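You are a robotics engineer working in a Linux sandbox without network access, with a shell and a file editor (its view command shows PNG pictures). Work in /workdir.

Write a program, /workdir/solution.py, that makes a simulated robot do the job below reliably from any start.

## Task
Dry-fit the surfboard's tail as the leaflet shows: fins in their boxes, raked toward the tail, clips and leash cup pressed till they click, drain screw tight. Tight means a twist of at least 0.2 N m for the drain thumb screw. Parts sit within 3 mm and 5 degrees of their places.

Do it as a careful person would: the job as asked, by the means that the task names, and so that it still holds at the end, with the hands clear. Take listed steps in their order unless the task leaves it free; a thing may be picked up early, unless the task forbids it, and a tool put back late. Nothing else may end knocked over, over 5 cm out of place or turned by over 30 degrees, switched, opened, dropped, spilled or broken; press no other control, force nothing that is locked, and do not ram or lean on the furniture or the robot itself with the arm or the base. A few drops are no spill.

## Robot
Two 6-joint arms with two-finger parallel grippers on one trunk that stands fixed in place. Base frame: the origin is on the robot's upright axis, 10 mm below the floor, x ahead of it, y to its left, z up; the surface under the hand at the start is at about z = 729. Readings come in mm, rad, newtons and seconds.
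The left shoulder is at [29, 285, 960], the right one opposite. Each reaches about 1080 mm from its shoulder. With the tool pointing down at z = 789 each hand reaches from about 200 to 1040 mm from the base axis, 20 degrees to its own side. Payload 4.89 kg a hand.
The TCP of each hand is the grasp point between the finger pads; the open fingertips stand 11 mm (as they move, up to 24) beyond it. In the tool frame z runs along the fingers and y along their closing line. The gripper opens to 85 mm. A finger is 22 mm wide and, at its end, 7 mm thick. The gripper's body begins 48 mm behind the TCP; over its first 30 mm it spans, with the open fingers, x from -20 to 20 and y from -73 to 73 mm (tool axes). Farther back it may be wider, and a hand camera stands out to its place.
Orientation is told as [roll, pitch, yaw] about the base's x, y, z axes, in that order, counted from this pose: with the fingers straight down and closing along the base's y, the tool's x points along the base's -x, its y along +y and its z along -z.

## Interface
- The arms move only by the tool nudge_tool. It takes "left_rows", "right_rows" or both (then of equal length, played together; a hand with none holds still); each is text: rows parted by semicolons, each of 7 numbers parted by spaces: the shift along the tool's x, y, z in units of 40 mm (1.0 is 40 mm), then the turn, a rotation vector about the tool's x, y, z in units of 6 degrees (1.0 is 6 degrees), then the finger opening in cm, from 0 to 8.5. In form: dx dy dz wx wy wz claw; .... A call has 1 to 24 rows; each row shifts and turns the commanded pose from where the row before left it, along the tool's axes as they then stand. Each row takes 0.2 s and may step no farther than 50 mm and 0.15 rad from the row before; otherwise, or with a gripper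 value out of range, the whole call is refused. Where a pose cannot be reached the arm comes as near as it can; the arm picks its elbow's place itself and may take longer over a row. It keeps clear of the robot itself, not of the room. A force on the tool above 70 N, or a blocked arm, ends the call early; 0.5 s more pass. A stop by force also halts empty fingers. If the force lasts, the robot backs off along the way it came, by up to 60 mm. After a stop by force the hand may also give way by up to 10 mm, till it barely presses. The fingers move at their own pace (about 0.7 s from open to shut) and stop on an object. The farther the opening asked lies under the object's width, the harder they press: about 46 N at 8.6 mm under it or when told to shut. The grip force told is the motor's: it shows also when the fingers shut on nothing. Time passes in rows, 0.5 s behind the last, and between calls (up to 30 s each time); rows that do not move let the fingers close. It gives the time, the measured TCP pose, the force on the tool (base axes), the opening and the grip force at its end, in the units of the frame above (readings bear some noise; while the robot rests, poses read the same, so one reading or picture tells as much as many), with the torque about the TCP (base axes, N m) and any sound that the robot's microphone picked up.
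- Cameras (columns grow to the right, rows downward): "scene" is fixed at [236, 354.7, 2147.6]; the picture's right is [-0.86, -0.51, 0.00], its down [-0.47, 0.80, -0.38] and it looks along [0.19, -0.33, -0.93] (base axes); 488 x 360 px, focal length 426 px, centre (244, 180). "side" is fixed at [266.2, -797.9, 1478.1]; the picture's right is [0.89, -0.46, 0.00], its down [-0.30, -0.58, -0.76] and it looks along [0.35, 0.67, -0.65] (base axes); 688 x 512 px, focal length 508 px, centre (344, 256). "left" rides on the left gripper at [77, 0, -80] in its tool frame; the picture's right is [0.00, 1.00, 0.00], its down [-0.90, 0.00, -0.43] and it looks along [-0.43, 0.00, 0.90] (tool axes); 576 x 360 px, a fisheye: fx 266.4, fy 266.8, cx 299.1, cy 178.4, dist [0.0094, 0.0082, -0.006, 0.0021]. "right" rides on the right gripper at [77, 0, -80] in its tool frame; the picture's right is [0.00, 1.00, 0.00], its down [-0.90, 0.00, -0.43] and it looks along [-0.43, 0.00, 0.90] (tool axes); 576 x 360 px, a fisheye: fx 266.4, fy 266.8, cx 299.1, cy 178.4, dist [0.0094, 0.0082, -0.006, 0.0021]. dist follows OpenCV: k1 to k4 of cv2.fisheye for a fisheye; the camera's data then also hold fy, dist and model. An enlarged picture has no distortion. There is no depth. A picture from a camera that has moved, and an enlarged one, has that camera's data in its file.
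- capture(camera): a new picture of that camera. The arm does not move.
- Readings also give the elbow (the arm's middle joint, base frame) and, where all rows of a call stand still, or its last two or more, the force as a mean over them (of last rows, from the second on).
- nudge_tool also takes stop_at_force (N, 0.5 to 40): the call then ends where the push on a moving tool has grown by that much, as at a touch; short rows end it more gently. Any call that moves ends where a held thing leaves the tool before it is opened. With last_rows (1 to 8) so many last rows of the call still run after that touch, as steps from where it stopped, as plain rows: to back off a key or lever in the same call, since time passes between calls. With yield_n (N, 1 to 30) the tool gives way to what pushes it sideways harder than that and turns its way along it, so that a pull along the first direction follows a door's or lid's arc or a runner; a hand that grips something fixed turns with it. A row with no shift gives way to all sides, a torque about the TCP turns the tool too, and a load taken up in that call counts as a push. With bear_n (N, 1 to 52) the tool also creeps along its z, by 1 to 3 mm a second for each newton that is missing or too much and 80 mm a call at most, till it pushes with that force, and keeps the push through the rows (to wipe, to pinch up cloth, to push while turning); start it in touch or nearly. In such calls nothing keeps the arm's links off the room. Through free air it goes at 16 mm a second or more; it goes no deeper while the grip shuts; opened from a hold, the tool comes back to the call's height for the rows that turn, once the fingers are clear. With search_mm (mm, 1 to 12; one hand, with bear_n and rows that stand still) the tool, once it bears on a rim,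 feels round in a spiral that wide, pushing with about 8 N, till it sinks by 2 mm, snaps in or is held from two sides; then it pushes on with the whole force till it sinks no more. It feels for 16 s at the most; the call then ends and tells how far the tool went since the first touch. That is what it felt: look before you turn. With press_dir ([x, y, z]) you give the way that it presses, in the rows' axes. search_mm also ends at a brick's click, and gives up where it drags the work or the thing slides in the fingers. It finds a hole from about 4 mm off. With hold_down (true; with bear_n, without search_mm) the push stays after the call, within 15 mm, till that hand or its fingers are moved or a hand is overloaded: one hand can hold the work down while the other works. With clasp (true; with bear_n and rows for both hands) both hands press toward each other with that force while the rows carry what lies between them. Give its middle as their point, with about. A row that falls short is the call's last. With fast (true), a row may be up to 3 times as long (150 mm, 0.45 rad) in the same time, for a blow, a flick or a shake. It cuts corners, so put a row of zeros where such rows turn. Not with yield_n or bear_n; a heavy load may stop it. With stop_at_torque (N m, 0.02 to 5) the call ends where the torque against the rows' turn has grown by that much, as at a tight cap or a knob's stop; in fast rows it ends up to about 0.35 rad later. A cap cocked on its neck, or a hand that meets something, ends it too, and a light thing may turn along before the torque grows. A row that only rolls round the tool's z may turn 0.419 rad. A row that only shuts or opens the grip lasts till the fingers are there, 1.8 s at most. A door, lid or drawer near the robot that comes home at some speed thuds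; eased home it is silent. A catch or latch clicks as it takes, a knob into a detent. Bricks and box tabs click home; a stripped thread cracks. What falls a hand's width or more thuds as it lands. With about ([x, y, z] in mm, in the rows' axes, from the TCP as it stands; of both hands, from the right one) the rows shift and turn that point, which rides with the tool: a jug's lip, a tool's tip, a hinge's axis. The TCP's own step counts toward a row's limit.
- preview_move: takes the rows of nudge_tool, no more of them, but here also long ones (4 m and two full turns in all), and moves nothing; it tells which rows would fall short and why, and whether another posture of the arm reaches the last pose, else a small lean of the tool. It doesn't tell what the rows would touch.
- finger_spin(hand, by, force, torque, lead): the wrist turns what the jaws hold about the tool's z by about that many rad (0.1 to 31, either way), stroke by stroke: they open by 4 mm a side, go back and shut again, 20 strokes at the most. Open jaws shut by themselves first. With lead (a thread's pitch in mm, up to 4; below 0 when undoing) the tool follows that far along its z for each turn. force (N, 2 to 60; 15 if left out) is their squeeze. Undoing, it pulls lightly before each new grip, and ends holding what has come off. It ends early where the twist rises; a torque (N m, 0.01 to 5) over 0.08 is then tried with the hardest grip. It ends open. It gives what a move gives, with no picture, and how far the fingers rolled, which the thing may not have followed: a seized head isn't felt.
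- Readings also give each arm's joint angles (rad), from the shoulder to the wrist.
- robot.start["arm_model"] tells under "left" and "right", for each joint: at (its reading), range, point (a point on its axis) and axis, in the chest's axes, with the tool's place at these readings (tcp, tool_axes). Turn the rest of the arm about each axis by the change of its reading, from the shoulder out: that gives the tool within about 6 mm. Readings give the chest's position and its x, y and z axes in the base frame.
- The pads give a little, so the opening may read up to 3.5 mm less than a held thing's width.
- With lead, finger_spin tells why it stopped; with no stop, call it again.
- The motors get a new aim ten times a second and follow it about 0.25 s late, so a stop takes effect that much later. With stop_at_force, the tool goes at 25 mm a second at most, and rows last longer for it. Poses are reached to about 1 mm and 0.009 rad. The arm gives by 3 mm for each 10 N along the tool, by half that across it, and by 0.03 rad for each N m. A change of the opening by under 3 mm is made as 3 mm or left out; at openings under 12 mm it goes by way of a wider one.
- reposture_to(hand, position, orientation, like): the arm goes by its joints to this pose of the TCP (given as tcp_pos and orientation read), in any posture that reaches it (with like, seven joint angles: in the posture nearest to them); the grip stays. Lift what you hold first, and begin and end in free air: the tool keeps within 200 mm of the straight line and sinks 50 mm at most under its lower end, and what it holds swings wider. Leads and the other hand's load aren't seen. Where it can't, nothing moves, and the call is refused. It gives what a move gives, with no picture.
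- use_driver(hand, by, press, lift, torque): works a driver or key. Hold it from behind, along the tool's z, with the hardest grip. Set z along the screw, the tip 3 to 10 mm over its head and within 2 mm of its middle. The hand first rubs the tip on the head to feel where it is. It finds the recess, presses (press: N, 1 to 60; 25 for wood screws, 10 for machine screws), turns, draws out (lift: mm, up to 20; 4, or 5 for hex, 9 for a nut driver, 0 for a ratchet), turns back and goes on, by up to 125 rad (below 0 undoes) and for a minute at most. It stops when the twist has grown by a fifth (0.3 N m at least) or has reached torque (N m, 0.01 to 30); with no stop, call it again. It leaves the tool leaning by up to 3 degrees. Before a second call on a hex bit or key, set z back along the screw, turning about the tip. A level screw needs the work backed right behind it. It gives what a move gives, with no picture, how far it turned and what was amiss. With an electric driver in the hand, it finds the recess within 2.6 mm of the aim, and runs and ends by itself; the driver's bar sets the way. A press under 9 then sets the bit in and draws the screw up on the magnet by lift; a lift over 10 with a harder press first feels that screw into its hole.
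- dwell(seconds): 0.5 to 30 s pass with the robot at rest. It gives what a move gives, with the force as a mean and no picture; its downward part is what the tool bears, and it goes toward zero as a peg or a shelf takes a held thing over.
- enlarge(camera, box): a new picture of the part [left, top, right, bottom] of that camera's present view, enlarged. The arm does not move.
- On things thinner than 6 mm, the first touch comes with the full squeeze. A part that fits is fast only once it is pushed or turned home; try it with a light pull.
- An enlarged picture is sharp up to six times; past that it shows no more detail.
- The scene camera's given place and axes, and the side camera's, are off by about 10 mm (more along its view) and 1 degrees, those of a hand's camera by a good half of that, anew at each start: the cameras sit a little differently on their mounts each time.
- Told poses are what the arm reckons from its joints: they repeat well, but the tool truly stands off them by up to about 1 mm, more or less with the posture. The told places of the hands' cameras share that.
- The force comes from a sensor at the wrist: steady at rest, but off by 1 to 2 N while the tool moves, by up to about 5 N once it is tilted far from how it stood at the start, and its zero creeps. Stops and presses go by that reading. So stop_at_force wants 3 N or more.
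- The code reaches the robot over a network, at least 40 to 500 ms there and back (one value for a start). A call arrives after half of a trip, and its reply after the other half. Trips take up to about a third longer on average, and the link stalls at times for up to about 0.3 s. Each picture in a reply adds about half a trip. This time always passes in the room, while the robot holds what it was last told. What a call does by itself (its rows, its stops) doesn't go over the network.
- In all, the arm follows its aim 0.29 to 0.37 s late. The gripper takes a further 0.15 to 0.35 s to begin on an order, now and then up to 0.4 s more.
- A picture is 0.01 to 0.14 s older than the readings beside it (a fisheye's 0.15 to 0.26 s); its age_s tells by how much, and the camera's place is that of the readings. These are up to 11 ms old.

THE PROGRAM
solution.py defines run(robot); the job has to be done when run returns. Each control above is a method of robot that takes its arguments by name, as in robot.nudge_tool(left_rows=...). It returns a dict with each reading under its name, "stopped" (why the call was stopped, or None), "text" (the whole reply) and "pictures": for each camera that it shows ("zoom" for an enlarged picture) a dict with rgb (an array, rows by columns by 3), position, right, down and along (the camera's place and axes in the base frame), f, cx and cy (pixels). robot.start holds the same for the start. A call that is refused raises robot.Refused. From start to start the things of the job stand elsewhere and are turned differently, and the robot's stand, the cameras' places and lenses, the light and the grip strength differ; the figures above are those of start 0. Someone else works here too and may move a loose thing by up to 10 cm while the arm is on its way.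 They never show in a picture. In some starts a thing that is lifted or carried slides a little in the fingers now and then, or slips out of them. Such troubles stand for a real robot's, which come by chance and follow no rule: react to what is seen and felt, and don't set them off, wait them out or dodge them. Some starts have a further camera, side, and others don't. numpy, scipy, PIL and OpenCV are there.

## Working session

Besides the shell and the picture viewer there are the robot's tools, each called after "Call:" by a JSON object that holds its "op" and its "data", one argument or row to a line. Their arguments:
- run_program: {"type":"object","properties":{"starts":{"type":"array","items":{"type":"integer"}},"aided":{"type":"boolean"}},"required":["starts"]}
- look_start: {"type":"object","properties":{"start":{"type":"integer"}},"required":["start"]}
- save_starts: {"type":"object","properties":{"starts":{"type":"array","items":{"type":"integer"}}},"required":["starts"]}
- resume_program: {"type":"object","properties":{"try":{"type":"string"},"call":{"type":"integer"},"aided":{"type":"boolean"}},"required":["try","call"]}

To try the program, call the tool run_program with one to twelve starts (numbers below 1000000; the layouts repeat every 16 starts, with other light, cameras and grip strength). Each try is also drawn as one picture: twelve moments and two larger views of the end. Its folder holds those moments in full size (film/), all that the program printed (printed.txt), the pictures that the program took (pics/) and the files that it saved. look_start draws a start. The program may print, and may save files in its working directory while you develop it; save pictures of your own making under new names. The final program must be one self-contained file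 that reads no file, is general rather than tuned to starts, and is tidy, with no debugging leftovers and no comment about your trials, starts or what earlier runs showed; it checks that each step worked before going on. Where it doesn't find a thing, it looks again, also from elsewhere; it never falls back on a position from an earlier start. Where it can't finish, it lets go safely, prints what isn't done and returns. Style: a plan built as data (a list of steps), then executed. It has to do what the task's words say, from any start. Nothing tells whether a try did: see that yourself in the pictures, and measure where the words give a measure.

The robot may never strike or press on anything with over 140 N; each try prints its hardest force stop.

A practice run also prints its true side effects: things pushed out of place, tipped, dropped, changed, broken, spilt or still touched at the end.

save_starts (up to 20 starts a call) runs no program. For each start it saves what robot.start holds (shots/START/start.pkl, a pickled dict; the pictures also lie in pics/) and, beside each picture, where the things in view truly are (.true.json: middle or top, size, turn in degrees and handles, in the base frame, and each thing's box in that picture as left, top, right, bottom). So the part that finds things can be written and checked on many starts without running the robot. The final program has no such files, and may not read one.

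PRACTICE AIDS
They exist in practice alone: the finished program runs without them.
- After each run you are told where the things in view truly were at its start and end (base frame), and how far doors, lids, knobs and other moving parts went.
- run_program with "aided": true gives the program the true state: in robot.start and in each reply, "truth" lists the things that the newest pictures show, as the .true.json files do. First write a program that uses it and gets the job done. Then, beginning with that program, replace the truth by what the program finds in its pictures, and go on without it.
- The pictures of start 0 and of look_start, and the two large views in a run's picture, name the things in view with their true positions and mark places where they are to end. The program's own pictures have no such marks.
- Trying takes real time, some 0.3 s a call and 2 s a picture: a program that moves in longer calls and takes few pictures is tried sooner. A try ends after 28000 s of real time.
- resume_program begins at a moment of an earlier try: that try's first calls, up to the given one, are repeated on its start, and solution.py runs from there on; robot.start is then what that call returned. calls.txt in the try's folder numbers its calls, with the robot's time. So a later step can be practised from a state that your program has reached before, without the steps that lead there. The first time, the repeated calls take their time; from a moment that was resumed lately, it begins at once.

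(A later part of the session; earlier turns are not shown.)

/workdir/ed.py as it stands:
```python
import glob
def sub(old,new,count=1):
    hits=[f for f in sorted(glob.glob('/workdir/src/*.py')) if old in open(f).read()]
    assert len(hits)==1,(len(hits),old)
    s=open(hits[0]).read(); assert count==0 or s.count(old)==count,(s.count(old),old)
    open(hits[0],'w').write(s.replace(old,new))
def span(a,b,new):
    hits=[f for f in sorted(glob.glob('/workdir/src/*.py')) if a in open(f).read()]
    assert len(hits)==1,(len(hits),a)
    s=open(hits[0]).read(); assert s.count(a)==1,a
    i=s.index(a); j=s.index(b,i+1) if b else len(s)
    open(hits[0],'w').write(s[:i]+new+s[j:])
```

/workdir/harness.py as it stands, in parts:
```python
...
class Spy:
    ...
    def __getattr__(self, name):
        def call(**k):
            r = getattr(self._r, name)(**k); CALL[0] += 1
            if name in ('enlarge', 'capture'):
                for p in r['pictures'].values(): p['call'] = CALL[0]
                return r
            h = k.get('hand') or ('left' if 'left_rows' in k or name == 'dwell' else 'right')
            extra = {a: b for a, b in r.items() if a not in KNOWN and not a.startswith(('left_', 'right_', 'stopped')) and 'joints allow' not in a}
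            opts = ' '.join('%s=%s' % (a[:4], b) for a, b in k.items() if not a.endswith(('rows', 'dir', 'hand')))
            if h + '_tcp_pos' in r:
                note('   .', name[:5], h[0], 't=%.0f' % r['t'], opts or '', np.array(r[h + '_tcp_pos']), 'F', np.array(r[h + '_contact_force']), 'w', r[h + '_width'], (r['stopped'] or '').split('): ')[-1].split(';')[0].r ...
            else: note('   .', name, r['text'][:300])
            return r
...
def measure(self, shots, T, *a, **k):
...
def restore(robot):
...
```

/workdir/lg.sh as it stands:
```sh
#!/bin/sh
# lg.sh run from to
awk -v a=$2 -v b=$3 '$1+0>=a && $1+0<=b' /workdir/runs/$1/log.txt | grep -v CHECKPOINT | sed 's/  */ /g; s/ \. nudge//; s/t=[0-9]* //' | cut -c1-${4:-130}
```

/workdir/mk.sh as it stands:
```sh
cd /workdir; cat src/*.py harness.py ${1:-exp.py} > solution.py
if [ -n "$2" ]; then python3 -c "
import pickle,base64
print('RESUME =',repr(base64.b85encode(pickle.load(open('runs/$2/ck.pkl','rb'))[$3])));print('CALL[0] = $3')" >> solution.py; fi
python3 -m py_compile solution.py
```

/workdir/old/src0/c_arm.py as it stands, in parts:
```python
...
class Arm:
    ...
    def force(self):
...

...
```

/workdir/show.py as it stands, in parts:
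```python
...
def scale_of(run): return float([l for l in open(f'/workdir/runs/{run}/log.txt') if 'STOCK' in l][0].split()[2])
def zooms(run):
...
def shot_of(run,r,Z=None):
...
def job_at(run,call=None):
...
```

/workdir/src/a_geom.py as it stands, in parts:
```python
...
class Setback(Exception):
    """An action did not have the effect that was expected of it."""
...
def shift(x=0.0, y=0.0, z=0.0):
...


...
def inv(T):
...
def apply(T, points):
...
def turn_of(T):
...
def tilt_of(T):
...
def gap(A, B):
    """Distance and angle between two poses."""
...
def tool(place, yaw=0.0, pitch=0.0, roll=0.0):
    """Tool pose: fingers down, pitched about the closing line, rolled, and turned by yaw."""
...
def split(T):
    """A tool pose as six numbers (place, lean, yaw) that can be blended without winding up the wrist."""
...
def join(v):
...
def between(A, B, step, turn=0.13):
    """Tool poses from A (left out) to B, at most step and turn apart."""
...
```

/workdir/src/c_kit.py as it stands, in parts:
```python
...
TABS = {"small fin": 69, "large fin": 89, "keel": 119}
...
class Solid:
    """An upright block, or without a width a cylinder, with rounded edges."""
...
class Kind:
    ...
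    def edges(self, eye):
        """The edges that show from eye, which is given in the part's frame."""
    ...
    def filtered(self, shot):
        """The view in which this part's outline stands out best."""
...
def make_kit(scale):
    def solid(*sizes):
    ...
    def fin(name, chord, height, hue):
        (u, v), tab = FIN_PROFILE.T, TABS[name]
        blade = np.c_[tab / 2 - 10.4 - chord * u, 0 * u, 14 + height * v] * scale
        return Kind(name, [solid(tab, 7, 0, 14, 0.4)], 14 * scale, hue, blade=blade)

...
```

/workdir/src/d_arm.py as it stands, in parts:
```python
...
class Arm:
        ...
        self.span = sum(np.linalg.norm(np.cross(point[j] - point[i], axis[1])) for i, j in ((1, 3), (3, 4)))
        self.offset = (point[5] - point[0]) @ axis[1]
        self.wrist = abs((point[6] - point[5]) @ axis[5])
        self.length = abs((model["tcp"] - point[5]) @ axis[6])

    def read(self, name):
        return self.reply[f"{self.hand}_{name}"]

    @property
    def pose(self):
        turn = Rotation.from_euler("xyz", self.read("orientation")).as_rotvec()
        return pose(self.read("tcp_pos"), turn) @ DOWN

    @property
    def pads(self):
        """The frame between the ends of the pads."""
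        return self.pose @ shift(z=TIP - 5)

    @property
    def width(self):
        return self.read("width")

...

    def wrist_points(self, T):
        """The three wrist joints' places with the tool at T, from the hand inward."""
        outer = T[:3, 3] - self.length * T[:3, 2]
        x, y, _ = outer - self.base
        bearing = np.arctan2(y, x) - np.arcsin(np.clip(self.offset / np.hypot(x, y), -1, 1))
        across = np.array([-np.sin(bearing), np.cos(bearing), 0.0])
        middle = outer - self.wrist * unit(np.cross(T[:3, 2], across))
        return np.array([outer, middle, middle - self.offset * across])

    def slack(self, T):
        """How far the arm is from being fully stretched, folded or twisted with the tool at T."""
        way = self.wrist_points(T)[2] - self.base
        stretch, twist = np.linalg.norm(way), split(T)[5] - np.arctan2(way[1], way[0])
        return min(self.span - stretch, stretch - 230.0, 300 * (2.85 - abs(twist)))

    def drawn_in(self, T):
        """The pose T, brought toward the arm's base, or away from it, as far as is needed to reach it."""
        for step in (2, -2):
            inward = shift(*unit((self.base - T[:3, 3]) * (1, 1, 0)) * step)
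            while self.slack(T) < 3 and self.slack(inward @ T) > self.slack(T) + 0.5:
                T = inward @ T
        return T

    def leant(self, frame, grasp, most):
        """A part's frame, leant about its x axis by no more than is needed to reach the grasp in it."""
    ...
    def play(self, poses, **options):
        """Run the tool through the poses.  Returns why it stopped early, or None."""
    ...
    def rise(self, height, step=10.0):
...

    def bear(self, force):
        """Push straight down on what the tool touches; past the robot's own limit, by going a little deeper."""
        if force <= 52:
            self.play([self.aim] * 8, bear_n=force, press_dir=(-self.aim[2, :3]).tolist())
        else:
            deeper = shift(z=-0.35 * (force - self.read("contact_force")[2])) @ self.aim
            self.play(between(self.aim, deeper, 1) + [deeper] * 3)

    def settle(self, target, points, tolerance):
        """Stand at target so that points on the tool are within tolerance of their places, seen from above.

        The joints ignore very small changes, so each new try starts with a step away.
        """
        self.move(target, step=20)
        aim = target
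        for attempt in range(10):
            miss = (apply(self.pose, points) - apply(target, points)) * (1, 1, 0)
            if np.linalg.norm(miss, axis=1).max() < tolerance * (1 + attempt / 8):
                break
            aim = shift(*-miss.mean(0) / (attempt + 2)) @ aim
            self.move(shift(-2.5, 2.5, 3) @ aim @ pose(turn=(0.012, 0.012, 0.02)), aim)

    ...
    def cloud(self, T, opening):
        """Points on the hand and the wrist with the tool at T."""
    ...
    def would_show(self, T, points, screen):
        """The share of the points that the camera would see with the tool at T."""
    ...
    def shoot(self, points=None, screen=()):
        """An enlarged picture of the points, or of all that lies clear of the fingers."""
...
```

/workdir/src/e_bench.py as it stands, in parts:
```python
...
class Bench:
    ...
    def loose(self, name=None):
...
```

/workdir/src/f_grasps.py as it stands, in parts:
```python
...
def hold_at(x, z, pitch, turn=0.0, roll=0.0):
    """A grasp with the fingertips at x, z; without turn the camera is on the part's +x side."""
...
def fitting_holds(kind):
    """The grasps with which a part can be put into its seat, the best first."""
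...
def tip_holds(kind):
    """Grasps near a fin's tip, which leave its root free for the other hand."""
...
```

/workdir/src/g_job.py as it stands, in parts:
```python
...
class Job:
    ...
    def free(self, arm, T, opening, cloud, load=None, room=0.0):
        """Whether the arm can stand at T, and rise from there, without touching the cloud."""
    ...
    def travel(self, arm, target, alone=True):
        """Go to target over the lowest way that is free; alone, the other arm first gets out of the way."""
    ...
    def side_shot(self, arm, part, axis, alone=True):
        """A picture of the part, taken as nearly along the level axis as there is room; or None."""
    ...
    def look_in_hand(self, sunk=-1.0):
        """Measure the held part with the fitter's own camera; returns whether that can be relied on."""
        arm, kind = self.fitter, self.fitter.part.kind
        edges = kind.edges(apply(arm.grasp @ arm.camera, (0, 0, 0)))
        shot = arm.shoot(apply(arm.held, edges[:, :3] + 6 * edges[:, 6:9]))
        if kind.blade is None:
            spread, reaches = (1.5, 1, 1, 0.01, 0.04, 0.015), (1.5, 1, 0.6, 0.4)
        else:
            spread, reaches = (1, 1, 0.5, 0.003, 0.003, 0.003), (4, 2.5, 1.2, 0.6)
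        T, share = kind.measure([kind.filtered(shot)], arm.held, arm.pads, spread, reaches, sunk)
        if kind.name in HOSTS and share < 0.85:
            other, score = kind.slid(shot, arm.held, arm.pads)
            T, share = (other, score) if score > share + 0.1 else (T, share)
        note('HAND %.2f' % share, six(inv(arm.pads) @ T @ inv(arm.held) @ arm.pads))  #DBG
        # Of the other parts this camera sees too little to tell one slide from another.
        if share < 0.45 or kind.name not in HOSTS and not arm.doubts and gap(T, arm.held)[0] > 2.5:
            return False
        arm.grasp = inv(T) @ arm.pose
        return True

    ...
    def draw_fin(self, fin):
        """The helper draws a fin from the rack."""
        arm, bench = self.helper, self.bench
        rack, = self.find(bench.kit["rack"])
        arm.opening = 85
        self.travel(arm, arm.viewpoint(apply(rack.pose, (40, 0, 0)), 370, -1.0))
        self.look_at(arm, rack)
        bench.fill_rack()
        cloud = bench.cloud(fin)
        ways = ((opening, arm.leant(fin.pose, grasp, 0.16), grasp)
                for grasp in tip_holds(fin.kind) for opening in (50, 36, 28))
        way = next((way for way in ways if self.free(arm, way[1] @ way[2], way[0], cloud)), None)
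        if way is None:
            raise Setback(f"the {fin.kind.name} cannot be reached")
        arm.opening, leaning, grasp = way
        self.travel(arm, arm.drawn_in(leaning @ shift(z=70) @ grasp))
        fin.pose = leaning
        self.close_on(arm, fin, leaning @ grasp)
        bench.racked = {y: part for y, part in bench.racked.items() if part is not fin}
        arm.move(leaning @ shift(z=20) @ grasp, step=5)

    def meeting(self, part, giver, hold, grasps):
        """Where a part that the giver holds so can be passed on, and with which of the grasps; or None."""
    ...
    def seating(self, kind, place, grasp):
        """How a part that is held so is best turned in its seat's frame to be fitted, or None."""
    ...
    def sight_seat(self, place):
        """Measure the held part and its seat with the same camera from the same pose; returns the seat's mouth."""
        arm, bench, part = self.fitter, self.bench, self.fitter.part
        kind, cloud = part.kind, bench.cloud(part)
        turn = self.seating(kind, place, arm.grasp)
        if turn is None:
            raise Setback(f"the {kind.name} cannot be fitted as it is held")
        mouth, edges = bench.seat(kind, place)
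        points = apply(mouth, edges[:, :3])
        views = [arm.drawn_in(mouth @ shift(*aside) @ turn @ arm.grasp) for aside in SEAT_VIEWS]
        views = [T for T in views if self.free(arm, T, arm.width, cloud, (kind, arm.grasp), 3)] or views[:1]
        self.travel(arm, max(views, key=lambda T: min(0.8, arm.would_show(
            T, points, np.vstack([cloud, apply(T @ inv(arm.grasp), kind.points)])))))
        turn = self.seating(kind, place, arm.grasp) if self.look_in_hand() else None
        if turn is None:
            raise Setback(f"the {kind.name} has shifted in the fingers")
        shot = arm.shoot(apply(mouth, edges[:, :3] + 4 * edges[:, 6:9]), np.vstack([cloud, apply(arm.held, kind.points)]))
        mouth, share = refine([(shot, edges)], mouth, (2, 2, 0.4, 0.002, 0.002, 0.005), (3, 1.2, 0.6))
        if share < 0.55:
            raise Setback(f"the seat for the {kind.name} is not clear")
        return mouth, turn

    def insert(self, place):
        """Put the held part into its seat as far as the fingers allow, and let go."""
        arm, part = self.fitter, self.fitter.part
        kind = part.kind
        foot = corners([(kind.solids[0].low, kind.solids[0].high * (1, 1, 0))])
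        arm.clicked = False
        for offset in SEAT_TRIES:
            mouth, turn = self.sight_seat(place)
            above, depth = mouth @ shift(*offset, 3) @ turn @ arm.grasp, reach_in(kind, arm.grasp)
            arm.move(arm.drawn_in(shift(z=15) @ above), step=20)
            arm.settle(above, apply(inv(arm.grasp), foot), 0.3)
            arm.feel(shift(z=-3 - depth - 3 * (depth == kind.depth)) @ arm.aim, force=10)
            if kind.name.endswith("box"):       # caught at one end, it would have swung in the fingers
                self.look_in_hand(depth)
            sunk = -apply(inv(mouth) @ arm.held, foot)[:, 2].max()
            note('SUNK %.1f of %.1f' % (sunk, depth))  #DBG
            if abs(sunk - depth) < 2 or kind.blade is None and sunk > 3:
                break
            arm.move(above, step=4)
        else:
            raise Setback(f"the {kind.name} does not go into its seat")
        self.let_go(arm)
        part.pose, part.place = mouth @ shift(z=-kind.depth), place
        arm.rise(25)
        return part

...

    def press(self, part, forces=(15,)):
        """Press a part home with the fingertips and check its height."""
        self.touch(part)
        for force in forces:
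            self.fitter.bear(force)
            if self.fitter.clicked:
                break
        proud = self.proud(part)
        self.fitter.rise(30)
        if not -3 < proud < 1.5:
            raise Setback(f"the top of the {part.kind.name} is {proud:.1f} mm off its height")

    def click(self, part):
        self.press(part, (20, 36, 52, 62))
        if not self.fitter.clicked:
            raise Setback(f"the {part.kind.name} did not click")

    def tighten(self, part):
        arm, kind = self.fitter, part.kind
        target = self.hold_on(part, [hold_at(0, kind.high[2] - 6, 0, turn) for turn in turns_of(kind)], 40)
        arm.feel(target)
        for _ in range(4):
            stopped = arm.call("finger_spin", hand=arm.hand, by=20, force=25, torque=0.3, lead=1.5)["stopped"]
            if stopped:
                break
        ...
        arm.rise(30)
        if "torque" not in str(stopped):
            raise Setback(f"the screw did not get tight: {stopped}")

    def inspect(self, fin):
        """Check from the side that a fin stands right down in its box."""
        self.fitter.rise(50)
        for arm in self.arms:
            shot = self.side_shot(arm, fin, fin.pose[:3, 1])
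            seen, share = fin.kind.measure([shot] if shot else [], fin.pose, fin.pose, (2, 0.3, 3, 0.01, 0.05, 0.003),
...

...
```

```bash
cd /workdir && sed -i "s/ and 'joints allow' not in a}/ and 'joints allow' not in a and a != 'stops so far'}/" harness.py && grep -n -m1 -B12 "stops so far" runs/027_start10/log.txt | cut -c1-200; sh lg.sh 027_start10 129 140 200;  cat > /tmp/t.py <<'EOF'
exec(open('/workdir/show.py').read())
J=job_at('027_start2',265); b=J.bench; a=J.helper; fin=b.loose('keel')[0]; k=fin.kind; cl=b.cloud(fin)
print(a.base,a.span,a.offset,a.wrist,a.length,b.scale)
tip=k.blade[k.blade[:,2].argmax()]
for dx,dz in ((34,-38),(34,-26),(20,-22),(60,-50)):
  for p in (0.7,0.52,0.35,0.17,0):
    g=hold_at(tip[0]+dx,tip[2]+dz,p); T=a.leant(fin.pose,g,.3)
    m=J.meeting(fin,a,g,fitting_holds(k))
    print(dx,dz,p,'slack %.0f lean %.2f'%(a.slack(fin.pose@g),gap(T,fin.pose)[1]),[J.free(a,T@g,o,cl) for o in (60,50,44,36)],m and '%.2f'%m[1][2,0])
EOF
python3 /tmp/t.py
```

```text
383-344    . nudge l t=806  [689.9  18.8 840.1] F [ 0.1 -0.2  0.1] w 28.7  
384-345    . nudge l t=807  [689.2  18.7 839.9] F [-0.2  0.   0.1] w 28.7  
385-346    . nudge l t=809 stop=10 [689.7  18.6 823.4] F [-0.1 -0.3  0.5] w 28.7  
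386-346 SUNK 13.7 of 13.5
387-347    . nudge l t=810  [689.7  18.6 823.3] F [ 0.4 -0.2  0.8] w 36.4  
388-348    . nudge l t=812  [689.4  18.9 848.3] F [ 0.6 -0.2 -0.3] w 36.4  
389-349    . nudge l t=814  [689.4  18.8 850.3] F [ 0.3 -0.1 -0.4] w 19.6  
390-350    . nudge l t=816  [689.4  18.9 850.2] F [ 0.2 -0.1 -0.5] w 19.6  
391-351    . nudge l t=818 stop=4 [689.5  18.4 827.8] F [ 0.7 -0.1  1.1] w 19.6 TOUCH 
392-351 PROUD 1.4
393-352    . nudge l t=821 bear=20 [689.4  18.4 827.4] F [-0.3  1.2 19.9] w 19.6  
394-353    . nudge l t=823 bear=36 [689.9  18.6 827. ] F [-4.   3.6 36. ] w 19.9  
395:354    . nudge l t=825 bear=52 [689.2  17.9 826.3] F [-0.8  0.   3.1] w 19.6 the force on the tool passed its limit at 84 N (the readings are from after the stop) {'heard': 'snap', 'stops so far':
129 l [721.1 -89.5 753.1] F [0.3 0.2 0.6] w 31.1 
130 l [721. -89.6 767.5] F [ 0.2 -0.3 -0.7] w 31.1 
130 > insert middle
131 l [689.1 66.7 867. ] F [ 0.3 -0.1 0.2] w 0.0 the held thing left the tool 
131 SETBACK the left arm was held up: stopped in row 9 (left hand): the held thing left the tool; the commanded pose is now the measured one
132 l [689.6 66.6 867.1] F [-0.1 0. 0.3] w 0.0 
133 l [689.6 66.5 867.1] F [-0.3 -0.4 0.2] w 8.0 
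133 STEP 4 ('fit', 'long box', 'middle', 'press')
133 > seek long box [689.59 66.52 828.09 | -1 2 1447]
134 l [738.3 65.5 986.9] F [-0.8 0. -0.1] w 84.7 
136 l [718.3 100.1 986.6] F [-0.4 -0.3 -0.2] w 84.7 
138 l [842.6 97.3 990.3] F [-0.1 -0.4 0. ] w 84.7 
140 l [ 401.1 680.5 1120.1] F [ 0.4 -0.3 -0.2] w 84.7 
[  60.1 -420.1  959.9] 817.0679281708932 133.95149 99.98432999999997 242.03892 0.9659910386568358
34 -38 0.7 slack -23 lean 0.10 [False, False, True, True] -0.22
34 -38 0.52 slack -24 lean 0.09 [True, True, True, True] -0.34
34 -38 0.35 slack -26 lean 0.10 [True, True, True, True] -0.34
34 -38 0.17 slack -30 lean 0.10 [True, True, True, True] -0.50
34 -38 0 slack -34 lean 0.12 [True, True, True, True] None
34 -26 0.7 slack -25 lean 0.10 [True, True, True, True] -0.22
34 -26 0.52 slack -26 lean 0.10 [True, True, True, True] -0.34
34 -26 0.35 slack -28 lean 0.10 [True, True, True, True] -0.34
34 -26 0.17 slack -32 lean 0.11 [True, True, True, True] -0.50
34 -26 0 slack -37 lean 0.12 [True, True, True, True] None
20 -22 0.7 slack -27 lean 0.11 [True, True, True, True] -0.22
20 -22 0.52 slack -27 lean 0.10 [True, True, True, True] -0.22
20 -22 0.35 slack -29 lean 0.10 [True, True, True, True] -0.34
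20 -22 0.17 slack -32 lean 0.11 [True, True, True, True] -0.50
20 -22 0 slack -36 lean 0.12 [True, True, True, True] -0.50
60 -50 0.7 slack -20 lean 0.09 [False, True, False, False] -0.34
60 -50 0.52 slack -21 lean 0.09 [False, True, True, True] -0.50
60 -50 0.35 slack -24 lean 0.10 [True, True, True, True] -0.50
60 -50 0.17 slack -29 lean 0.11 [True, True, True, True] None
60 -50 0 slack -35 lean 0.12 [False, True, True, True] None
```

```bash
cd /workdir && grep -m2 "meet the robot" runs/027_start9/log.txt | cut -c100-600; cat > /tmp/x.py <<'EOF'
def run(robot):
    R=Spy(robot); J,_=restore(R); a=J.fitter; a.reply=robot.start; a.aim=a.pose; a.opening=19.6; a.part=None
    def rows(dz,n,rest=2):
        r=R.nudge_tool(left_rows='; '.join(['0 0 %.4f 0 0 0 1.96'%(dz/n/40)]*n+['0 0 0 0 0 0 1.96']*rest)); a.reply=r
        print(dz,r['left_tcp_pos'],r['left_contact_force'],r.get('heard'),r['stopped'])
    for i in range(9):
        rows(2,2)
        if a.read('contact_force')[2]>55 or a.reply.get('heard'): break
    rows(0,1); rows(-2,1); rows(-2,1); rows(-100,10)
    a.aim=a.pose
    for yaw,pitch,z,y in [(0,0,800,400),(0,0,1000,400),(0,0,1150,400),(0,0,1000,100),(0,0,1000,-100),(0,-.7,900,400),(0,-.7,1050,400),(0,-.7,900,100),(0,-.7,900,-100),(-1.5,-.7,900,200),(0,.3,1000,200)]:
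        last=None
        for x in range(560,100,-20):
            T=tool((x,y,z),yaw,pitch); st=inv(a.aim)@T
            r=robot.preview_move(left_rows=' '.join('%.5f'%v for v in np.r_[st[:3,3]/40,np.degrees(turn_of(st))/6,1.96]))
            if 'short' in r['text'] or 'meet' in r['text']: break
        w=a.wrist_points(T)
        print(yaw,pitch,(x,y,z),'slack %.0f'%a.slack(T),'r %.0f'%np.hypot(*(w[0]-a.base)[:2]),w[2].round(),r['text'][20:110].replace('\n',' '))
EOF
grep CHECKPOINT runs/027_start10/log.txt | sed -n 6,10p
```

```text
 approached as far as the arm can': "row 13 (row 13: the arm would meet the robot's body; short by 10.0 mm and 0.052 rad)"}
 approached as far as the arm can': "row 3 (row 3: the arm would meet the robot's body; short by 18.0 mm and 0.07 rad)"}
273 CHECKPOINT 6
298 CHECKPOINT 7
321 CHECKPOINT 8
355 CHECKPOINT 9
385 CHECKPOINT 10
```

```bash
cd /workdir && sh mk.sh /tmp/x.py 027_start10 321 && echo ok
```

```text
ok
```

Call:
{"op": "resume_program", "data": {
  "try": "027_start10",
  "call": 351
}}

```text
start 10: the program ran to its end; ended at 869 s after 207 calls; force stops 0; side effects: none; picture: runs/028_start10/film.png
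truly, at the start (base frame, mm): long fin box middle [721.0, -88.0, 727.0], turned -95.0 degrees; keel fin middle [756.0, -442.0, 814.0], turned 68.0 degrees; short fin box middle [583.0, -153.0, 727.0], turned -100.0 degrees; small side fin middle [554.0, -363.0, 784.0], turned 68.0 degrees; short fin box middle [826.0, -186.0, 727.0], turned -96.0 degrees; small side fin middle [605.0, -383.0, 784.0], turned 68.0 degrees; medium fin box middle [770.0, -163.0, 727.0], turned -95.0 degrees; large side fin middle [655.0, -404.0, 794.0], turned 68.0 degrees; medium fin box middle [647.0, -160.0, 727.0], turned -106.0 degrees; large side fin middle [705.0, -424.0, 794.0], turned 68.0 degrees; drain collar middle [483.0, -5.0, 727.0], turned -93.0 degrees; lock clip middle [456.0, -384.0, 737.0], turned -103.0 degrees; lock clip middle [467.0, -333.0, 737.0], turned -103.0 degrees; lock clip middle [479.0, -282.0, 737.0], turned -103.0 degrees; lock clip middle [490.0, -231.0, 737.0], turned -103.0 degrees; lock clip middle [502.0, -180.0, 737.0], turned -103.0 degrees
truly, at the end (base frame, mm): long fin box middle [713.0, 169.0, 790.0], turned 81.0 degrees; keel fin middle [756.0, -442.0, 814.0], turned 68.0 degrees; short fin box middle [597.0, 170.0, 790.0], turned -99.0 degrees; small side fin middle [554.0, -363.0, 784.0], turned 68.0 degrees; short fin box middle [824.0, 135.0, 790.0], turned 81.0 degrees; small side fin middle [605.0, -383.0, 784.0], turned 68.0 degrees; medium fin box middle [905.0, 286.0, 790.0], turned -99.0 degrees; large side fin middle [655.0, -404.0, 794.0], turned 68.0 degrees; medium fin box middle [565.0, 339.0, 790.0], turned -99.0 degrees; large side fin middle [705.0, -424.0, 794.0], turned 68.0 degrees; drain collar middle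 [742.0, 354.0, 790.0], turned -97.0 degrees; lock clip middle [456.0, -384.0, 737.0], turned -103.0 degrees; lock clip middle [467.0, -333.0, 737.0], turned -103.0 degrees; lock clip middle [479.0, -282.0, 737.0], turned -103.0 degrees; lock clip middle [490.0, -231.0, 737.0], turned -103.0 degrees; lock clip middle [502.0, -180.0, 737.0], turned -103.0 degrees
2 [689.3, 18.5, 827.6] [0.0, 0.4, 4.3] None None
2 [689.4, 18.5, 827.5] [-1.1, 1.3, 8.7] None None
2 [689.3, 18.4, 827.4] [-0.4, 2.4, 12.6] None None
2 [689.5, 18.5, 827.4] [-2.8, 2.3, 16.6] None None
2 [689.2, 18.6, 827.3] [-0.6, 1.4, 20.1] None None
2 [689.4, 18.4, 827.2] [-2.6, 3.9, 24.3] None None
2 [689.3, 18.5, 827.2] [-2.1, 2.4, 28.1] None None
2 [689.8, 18.5, 826.9] [-3.2, 3.6, 32.1] None None
2 [689.9, 18.5, 826.8] [-4.3, 3.7, 36.0] None None
0 [689.9, 18.5, 826.8] [-3.9, 3.4, 35.7] None None
-2 [689.9, 18.6, 826.9] [-2.8, 3.0, 32.3] None None
-2 [690.0, 18.5, 827.0] [-4.0, 4.5, 28.4] None None
-100 [689.0, 18.7, 913.4] [0.4, -0.2, -0.2] None None
0 0 (300, 400, 800) slack -101 r 241 [ 148.  469. 1042.]  short: row 1 (row 1: the arm would meet the robot's body; short by 25.0 mm and 0.07 rad; 
0 0 (240, 400, 1000) slack 53 r 181 [  76.  434. 1242.]  short: row 1 (row 1: the arm would meet the robot's body; short by 12.0 mm and 0.035 rad;
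0 0 (240, 400, 1150) slack 203 r 181 [  76.  434. 1392.]  short: row 1 (row 1: the arm would meet the robot's body; short by 3.0 mm and 0.0 rad; no
0 0 (120, 100, 1000) slack 114 r 326 [ 173.  259. 1242.] h
0 0 (120, -100, 1000) slack 264 r 523 [ 208.   42. 1242.] h
0 -0.7 (460, 400, 900) slack -89 r 245 [ 170.  479. 1026.]  short: row 1 (row 1: the arm would meet the robot's body; short by 12.0 mm and 0.052 rad;
0 -0.7 (400, 400, 1050) slack -5 r 185 [  93.  448. 1181.]  short: row 1 (row 1: the arm would meet the robot's body; short by 7.0 mm and 0.035 rad; 
0 -0.7 (120, 100, 900) slack 6 r 334 [  85.  215. 1075.] h
0 -0.7 (140, -100, 900) slack 195 r 526 [ 106.   14. 1076.]  short: row 1 (row 1: the arm would meet the robot's body; short by 11.0 mm and 0.035 rad;
-1.5 -0.7 (240, 200, 900) slack -72 r 181 [  84.  432. 1116.]  short: row 1 (row 1: the arm would meet the robot's body; short by 11.0 mm and 0.017 rad;
0 0.3 (120, 200, 1000) slack 92 r 256 [ 168.  363. 1258.] h
```

```bash
cd /workdir && python3 - <<'EOF'
from ed import *
span('''        way = self.wrist_points(T)[2] - self.base''','''    def drawn_in''','''        outer, _, inner = self.wrist_points(T) - self.base
        stretch, twist = np.linalg.norm(inner), split(T)[5] - np.arctan2(inner[1], inner[0])
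        return min(self.span - stretch, stretch - 200, np.hypot(*outer[:2]) - 270, 300 * (2.85 - abs(twist)))

''')
span('''    def bear(self, force):''','''    def settle''','''    def bear(self, force):
        """Push straight down on what the tool touches, little by little, till it clicks or has that force."""
        for _ in range(20):
            missing = force - self.read("contact_force")[2]
            deeper = shift(z=-np.clip(0.3 * missing, 1, 4)) @ self.aim
            if missing < 1 or self.clicked or self.play(between(self.aim, deeper, 0.5) + [deeper] * 2):
                return

''')
sub('''    def press(self, part, forces=(15,)):''','''    def press(self, part, force=14):''')
sub('''        for force in forces:
            self.fitter.bear(force)
            if self.fitter.clicked:
                break
''','''        self.fitter.bear(force)
''')
sub('self.press(part, (20, 36, 52, 62))','self.press(part, 62)')
sub('''        ways = ((opening, arm.leant(fin.pose, grasp, 0.16), grasp)
                for grasp in tip_holds(fin.kind) for opening in (50, 36, 28))
''','''        # At the arm's full stretch, the closing fingers tip the fin toward it by its play in the slot.
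        ways = ((min(85, opening + 2 * tilt_of(leaning) * grasp[2, 3]), leaning, grasp) for grasp in tip_holds(fin.kind)
                for leaning in [arm.leant(fin.pose, grasp, 0.13)] for opening in (48, 34, 26))
''')
EOF
cat > /tmp/x.py <<'EOF'
def run(robot):
    R=Spy(robot); J,_=restore(R); a=J.fitter; a.reply=robot.start; a.aim=a.pose; a.opening=19.6; a.part=None; a.clicked=False
    a.bear(62); a.rise(30)
EOF
sh mk.sh /tmp/x.py 027_start10 321 && echo ok
```

```text
ok
```

Call:
{"op": "resume_program", "data": {
  "try": "027_start10",
  "call": 351
}}

```text
start 10: the program ran to its end; ended at 838 s after 8 calls; force stops 0; side effects: none; picture: runs/029_start10/film.png
truly, at the start (base frame, mm): long fin box middle [721.0, -88.0, 727.0], turned -95.0 degrees; keel fin middle [756.0, -442.0, 814.0], turned 68.0 degrees; short fin box middle [583.0, -153.0, 727.0], turned -100.0 degrees; small side fin middle [554.0, -363.0, 784.0], turned 68.0 degrees; short fin box middle [826.0, -186.0, 727.0], turned -96.0 degrees; small side fin middle [605.0, -383.0, 784.0], turned 68.0 degrees; medium fin box middle [770.0, -163.0, 727.0], turned -95.0 degrees; large side fin middle [655.0, -404.0, 794.0], turned 68.0 degrees; medium fin box middle [647.0, -160.0, 727.0], turned -106.0 degrees; large side fin middle [705.0, -424.0, 794.0], turned 68.0 degrees; drain collar middle [483.0, -5.0, 727.0], turned -93.0 degrees; lock clip middle [456.0, -384.0, 737.0], turned -103.0 degrees; lock clip middle [467.0, -333.0, 737.0], turned -103.0 degrees; lock clip middle [479.0, -282.0, 737.0], turned -103.0 degrees; lock clip middle [490.0, -231.0, 737.0], turned -103.0 degrees; lock clip middle [502.0, -180.0, 737.0], turned -103.0 degrees
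truly, at the end (base frame, mm): long fin box middle [713.0, 169.0, 790.0], turned 81.0 degrees; keel fin middle [756.0, -442.0, 814.0], turned 68.0 degrees; short fin box middle [597.0, 170.0, 790.0], turned -99.0 degrees; small side fin middle [554.0, -363.0, 784.0], turned 68.0 degrees; short fin box middle [824.0, 135.0, 790.0], turned 81.0 degrees; small side fin middle [605.0, -383.0, 784.0], turned 68.0 degrees; medium fin box middle [905.0, 286.0, 790.0], turned -99.0 degrees; large side fin middle [655.0, -404.0, 794.0], turned 68.0 degrees; medium fin box middle [565.0, 339.0, 790.0], turned -99.0 degrees; large side fin middle [705.0, -424.0, 794.0], turned 68.0 degrees; drain collar middle [742.0, 354.0, 790.0], turned -97.0 degrees; lock clip middle [456.0, -384.0, 737.0], turned -103.0 degrees; lock clip middle [467.0, -333.0, 737.0], turned -103.0 degrees; lock clip middle [479.0, -282.0, 737.0], turned -103.0 degrees; lock clip middle [490.0, -231.0, 737.0], turned -103.0 degrees; lock clip middle [502.0, -180.0, 737.0], turned -103.0 degrees
```

```bash
cd /workdir && sh lg.sh 029_start10 0 400 170; grep -h -B1 snap runs/027*/log.txt | grep -v '^--' | cut -c1-110 | sed 's/  */ /g' | head -20;  sh lg.sh 027_start6 440 462 | grep -v ' [lr] \['; for s in 2 6 9 10; do grep -A60 "STEP 9" runs/027_start$s/log.txt | grep -m2 -E "PROUD|SUNK"; done
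```

```text
322 l [689.4 18.5 827.5] F [-0.9 1.4 8.9] w 19.6 
323 l [689.5 18.5 827.4] F [-2.8 2.6 16.7] w 19.6 
324 l [689.4 18.4 827.2] F [-2.2 3.6 24.5] w 19.9 
325 l [689.4 18.5 827.2] F [-2. 2.5 30.4] w 19.9 
326 l [689.7 18.6 826.7] F [-4.1 3.5 38.2] w 19.9 
327 l [689.8 18.8 825.9] F [-6.2 5.1 45.2] w 20.3 {'heard': 'snap'}
328 l [688.6 18.1 832.8] F [-0.1 -0.3 -0.1] w 19.6 
329 l [690.1 19.3 856.5] F [ 0.2 0.3 -0.7] w 19.6 
353 . nudge l t=823 bear=36 [689.9 18.6 827. ] F [-4. 3.6 36. ] w 19.9 
354 . nudge l t=825 bear=52 [689.2 17.9 826.3] F [-0.8 0. 3.1] w 19.6 the force on the tool passed its 
236 PROUD 1.5
237 . nudge l t=440 bear=20 [795.6 174. 833.2] F [-5. 2. 18.7] w 16.7 {'heard': 'snap'}
261 PROUD 0.9
262 . nudge l t=587 bear=20 [720.7 -17.7 826.2] F [-2.2 1.5 21.1] w 17.9 {'heard': 'snap'}
497 PROUD 1.3
498 . nudge l t=1285 bear=20 [630.1 345.2 840.3] F [-4.1 0.7 19.8] w 0.0 {'heard': 'snap'}
522 PROUD 1.1
523 . nudge l t=1333 bear=20 [948. 279.1 840. ] F [-6.2 0.7 21.3] w 0.0 {'heard': 'snap'}
553 PROUD 1.0
554 . nudge l t=1394 bear=20 [649.4 176.7 842.3] F [-4.5 4.8 22. ] w 0.0 {'heard': 'snap'}
579 PROUD 1.0
580 . nudge l t=1448 bear=20 [862.2 132.8 842.1] F [-4.1 3.9 18.9] w 0.0 {'heard': 'snap'}
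605 PROUD 1.1
606 . nudge l t=1506 bear=20 [762.9 189.7 840.1] F [-5.2 2.3 20.9] w 0.0 {'heard': 'snap'}
244 PROUD 0.9
245 . nudge l t=554 bear=20 [688.4 64.9 823.1] F [-2. 1.1 19. ] w 18.9 {'heard': 'snap'}
443 l stop=6 [ 699.7 -152.2 827. ] F [0.1 0.4 0.5] w 30.4 
444 l stop=6 [ 700.5 -153.1 821.7] F [0. 0.5 1.3] w 30.4 
450 GAUGE 0.80 [-1.19 -0.19 1.92 | -5 -20 21]
450 > insert rear left
453 fit look_in_hand 0.29 [-1.11 -0.07 -0.02 | 0 -0 0]
453 HAND 0.29 [-1.11 -0.07 -0.02 | 0 -0 0]
453 SETBACK the small fin has shifted in the fingers
454 STEP 14 ('fit', 'small fin', 'rear left', 'inspect')
458 GAUGE 0.83 [0.19 0.79 -0.12 | -0 -4 24]
458 > insert rear left
462 fit look_in_hand 0.89 [-1.31 0.00 0.20 | 0 -1 0]
462 HAND 0.89 [-1.31 0.00 0.20 | 0 -1 0]
253 SUNK 5.5 of 11.6
264 PROUD -0.2
277 SUNK 5.5 of 11.8
288 PROUD 0.0
260 SUNK 6.6 of 12.4
271 PROUD 0.0
373 SUNK 7.2 of 12.5
384 PROUD 0.0
```

```bash
cd /workdir && python3 show.py 027_start6 450 453 458 462 && grep -hE "GAUGE|HAND" runs/027_start{6,9,10}/log.txt | grep -A1 GAUGE | grep -v '^--' | paste - - | cut -c1-130
```

```text
309 GAUGE 0.91 [-2.32 -0.82 1.00 | -10 -1 2]	313 HAND 0.84 [-0.54 -0.29 0.23 | 0 -1 -0]
345 GAUGE 0.90 [0.25 -0.79 1.06 | -6 -7 -0]	349 HAND 0.61 [-0.58 -0.72 0.02 | 0 -0 -1]
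381 GAUGE 0.91 [-0.82 -0.07 1.06 | -7 -6 -6]	384 HAND 0.85 [-0.49 -0.20 0.21 | -0 -0 0]
414 GAUGE 0.80 [-0.31 0.06 0.35 | -2 -8 18]	418 HAND 0.92 [-1.03 -0.39 0.11 | -1 -0 -0]
450 GAUGE 0.80 [-1.19 -0.19 1.92 | -5 -20 21]	453 HAND 0.29 [-1.11 -0.07 -0.02 | 0 -0 0]
458 GAUGE 0.83 [0.19 0.79 -0.12 | -0 -4 24]	462 HAND 0.89 [-1.31 0.00 0.20 | 0 -1 0]
292 GAUGE 0.88 [-0.91 0.90 1.70 | -15 -6 7]	296 HAND 0.90 [0.03 -0.02 0.14 | -1 -0 0]
326 GAUGE 0.86 [0.07 -0.12 0.78 | -6 -4 9]	330 HAND 0.54 [-0.32 -1.50 -0.01 | 1 0 -2]
369 GAUGE 0.88 [-1.73 1.75 2.82 | -0 -13 -6]	374 HAND 0.75 [-0.54 -0.02 0.06 | -0 -0 -1]
406 GAUGE 0.89 [-1.30 0.21 1.31 | -15 1 7]	409 HAND 0.72 [0.28 -0.26 0.24 | 0 -0 -0]
442 GAUGE 0.85 [0.20 0.86 0.48 | -4 6 -3]	446 HAND 0.55 [0.46 0.50 0.04 | -0 0 1]
481 GAUGE 0.85 [-0.47 1.35 1.47 | -5 4 -7]	486 HAND 0.62 [0.32 -0.01 0.19 | -0 -0 0]
```

View /workdir/v/m.png

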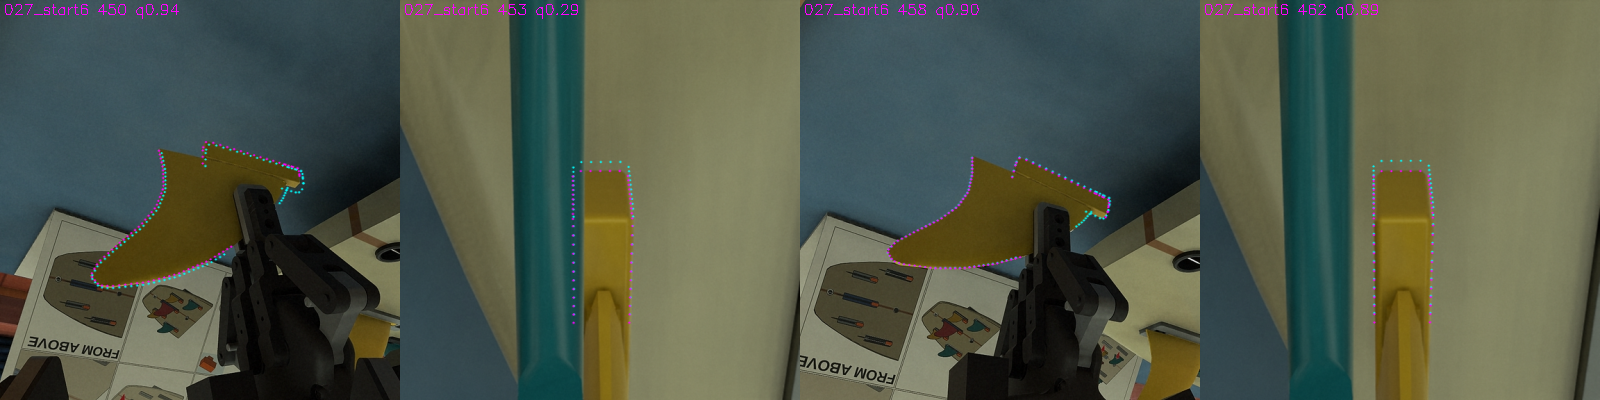

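```bash
cd /workdir && python3 show.py 027_start9 330 027_start10 446 486 027_start6 349
```

```text
(no output)
```

View /workdir/v/m.png

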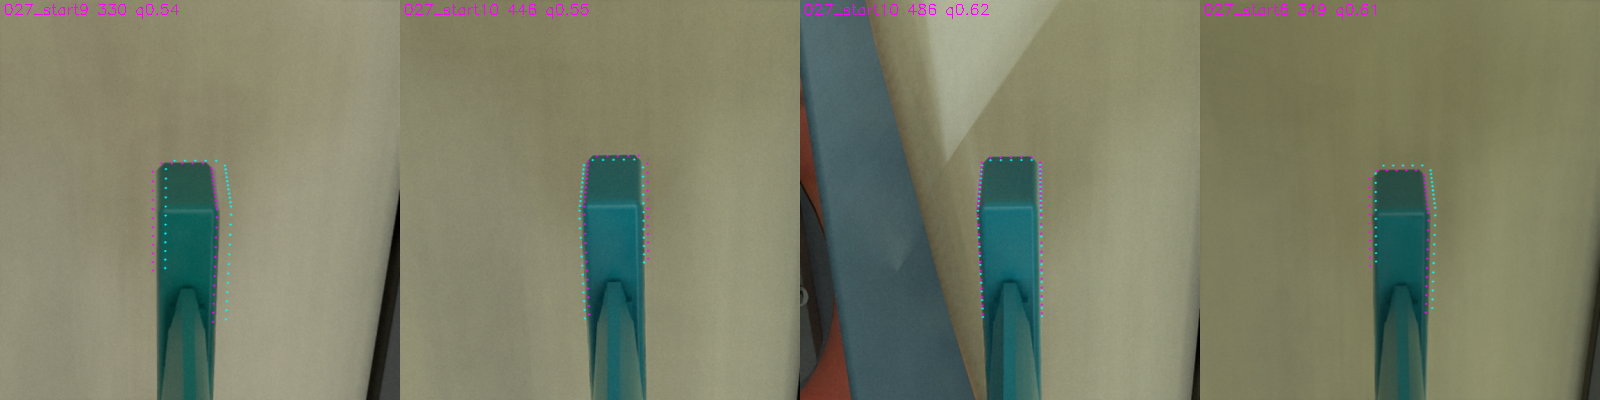

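```bash
cd /workdir && cat > /tmp/t.py <<'EOF'
exec(open('/workdir/show.py').read())
for run in ('027_start6','027_start9','027_start10'):
    R=pickle.load(open(f'runs/{run}/rec.pkl','rb')); Z=zooms(run); s=scale_of(run)
    rs=[r for r in R if 'look_in_hand' in r['who'] and r['kind'] in TABS]
    for th,rd in ((7,.4),(6.8,.4),(6.6,.4),(6.4,.4),(6.8,.8),(7,.8)):
        kit=make_kit(s); o=[]
        for r in rs:
            k=kit[r['kind']]; k.body=Solid(TABS[k.name]*s,th*s,0,14*s,rd); sh=k.filtered(shot_of(run,r,Z)); sh.blocks=r['blocks']
            T,q=k.measure([sh],r['part0'],r['guess'],r['spread'],(4,2.5,1.2))
            T,q=k.measure([sh],T,r['guess'],r['spread'],(1,.6,.4)); d=inv(r['guess'])@T@inv(r['part0'])@r['guess']
            o.append('%.2f (%.1f %.1f)'%(q,*d[:2,3]))
        print(run,'%.3f'%s,th,rd,' '.join(o))
EOF
python3 /tmp/t.py
```

```text
027_start6 0.986 7 0.4 0.80 (-0.6 -0.3) 0.50 (-0.6 -0.7) 0.81 (-0.5 -0.2) 0.87 (-1.1 -0.3) 0.80 (-1.2 -0.1) 0.86 (-1.4 0.0)
027_start6 0.986 6.8 0.4 0.90 (-0.6 -0.3) 0.58 (-0.6 -0.2) 0.92 (-0.5 -0.1) 0.96 (-1.1 -0.3) 0.82 (-1.2 -0.0) 0.93 (-1.3 0.0)
027_start6 0.986 6.6 0.4 0.96 (-0.5 -0.2) 0.84 (-0.6 -0.3) 0.93 (-0.5 -0.1) 0.98 (-1.0 -0.3) 0.73 (-1.1 0.1) 0.98 (-1.2 0.0)
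027_start6 0.986 6.4 0.4 0.98 (-0.5 -0.2) 0.95 (-0.6 -0.3) 0.95 (-0.5 -0.2) 0.97 (-0.9 -0.2) 0.58 (-1.2 0.2) 0.97 (-1.2 0.1)
027_start6 0.986 6.8 0.8 0.96 (-0.4 -0.3) 0.63 (-0.5 -0.2) 0.94 (-0.4 -0.1) 0.98 (-0.9 -0.3) 0.86 (-1.0 0.0) 0.98 (-1.2 0.0)
027_start6 0.986 7 0.8 0.85 (-0.5 -0.2) 0.47 (-0.5 -0.7) 0.89 (-0.4 -0.2) 0.94 (-1.0 -0.2) 0.88 (-1.1 -0.1) 0.93 (-1.3 0.0)
027_start9 1.033 7 0.4 0.86 (0.0 -0.0) 0.50 (-0.3 -1.4) 0.61 (-0.6 0.0)
027_start9 1.033 6.8 0.4 0.91 (0.0 0.1) 0.55 (-0.4 -1.4) 0.78 (-0.6 0.1)
027_start9 1.033 6.6 0.4 0.96 (0.0 0.2) 0.90 (-0.4 -1.2) 0.83 (-0.6 0.2)
027_start9 1.033 6.4 0.4 0.97 (0.0 0.3) 0.91 (-0.4 -1.1) 0.89 (-0.6 0.2)
027_start9 1.033 6.8 0.8 0.98 (0.1 0.1) 0.58 (-0.2 -1.3) 0.82 (-0.5 0.2)
027_start9 1.033 7 0.8 0.94 (0.1 -0.0) 0.50 (-0.2 -1.4) 0.66 (-0.5 0.0)
027_start10 1.042 7 0.4 0.58 (0.3 -0.4) 0.50 (0.4 0.5) 0.50 (0.3 0.2)
027_start10 1.042 6.8 0.4 0.84 (0.3 -0.3) 0.50 (0.4 0.4) 0.64 (0.2 0.1)
027_start10 1.042 6.6 0.4 0.93 (0.3 -0.3) 0.86 (0.4 0.2) 0.90 (0.2 -0.1)
027_start10 1.042 6.4 0.4 0.95 (0.3 -0.2) 0.94 (0.4 0.1) 0.97 (0.3 -0.1)
027_start10 1.042 6.8 0.8 0.90 (0.4 -0.3) 0.69 (0.5 0.4) 0.74 (0.4 0.0)
027_start10 1.042 7 0.8 0.64 (0.4 -0.4) 0.50 (0.6 0.5) 0.51 (0.4 0.2)
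```

```bash
cd /workdir && python3 - <<'EOF'
from ed import *
sub('solid(tab, 7, 0, 14, 0.4)','solid(tab, 6.45, 0, 14, 0.4)')
sub('''        edges = kind.edges(apply(arm.grasp @ arm.camera, (0, 0, 0)))
        shot = arm.shoot(apply(arm.held, edges[:, :3] + 6 * edges[:, 6:9]))
''','''        shot = arm.shoot(apply(arm.held, arm.held_edges[:, :3] + 6 * arm.held_edges[:, 6:9]))
''')
sub('''    def wrist_points(self, T):''','''    @property
    def held_edges(self):
        """That part's edges as the hand's own camera sees them."""
        return self.part.kind.edges((self.grasp @ self.camera)[:3, 3])

    def wrist_points(self, T):''')
span('''        self.travel(arm, max(views, key=lambda T: min(0.8, arm.would_show(''','''        turn = self.seating(kind, place, arm.grasp) if''','''
        def merit(T):
            held = T @ inv(arm.grasp)
            return (min(0.8, arm.would_show(T, points, np.vstack([cloud, apply(held, kind.points)])))
                    + round(arm.would_show(T, apply(held, arm.held_edges[:, :3]), cloud), 1) / 3)

        self.travel(arm, max(views, key=merit))
''')
sub('''        if "torque" not in str(stopped):
            raise Setback(f"the screw did not get tight: {stopped}")''','''        if "torque" not in str(stopped) or proud > 2:
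            raise Setback(f"the screw is not tight and home: {stopped}, {proud:.1f} mm proud")''')
sub('''        self.fitter.rise(50)
        for arm in self.arms:
            shot = self.side_shot(arm, fin''','''        for arm in self.arms:
            shot = self.side_shot(arm, fin''')
sub('''        arm.rise(25)
        return part''','''        arm.rise(25 if kind.blade is None else 75)
        return part''')
EOF
sh mk.sh; grep -h "finge" runs/027*/log.txt | cut -c1-420 | grep -v SETB | head -3
```

```text
379    . finge l t=936 by=20 forc=25 torq=0.3 lead=1.5 [740.2 353.5 830.5] F [0.6 0.1 0.2] w 40.2  {'stops so far': '1, the hardest at 84 N', 'fingers rolled': 17.279, 'strokes': 7}
380    . finge l t=975 by=20 forc=25 torq=0.3 lead=1.5 [741.8 353.7 829.3] F [ 0.3 -0.2  0.2] w 39.9 the twist at the wrist rose to the torque asked for {'stops so far': '1, the hardest at 84 N', 'fingers rolled': 5.271, 'strokes': 4}
259    . finge l t=544 by=20 forc=25 torq=0.3 lead=1.5 [769.3 485.1 836.7] F [-1.   0.2 -0.9] w 38.1  {'fingers rolled': 17.453, 'strokes': 7}
```

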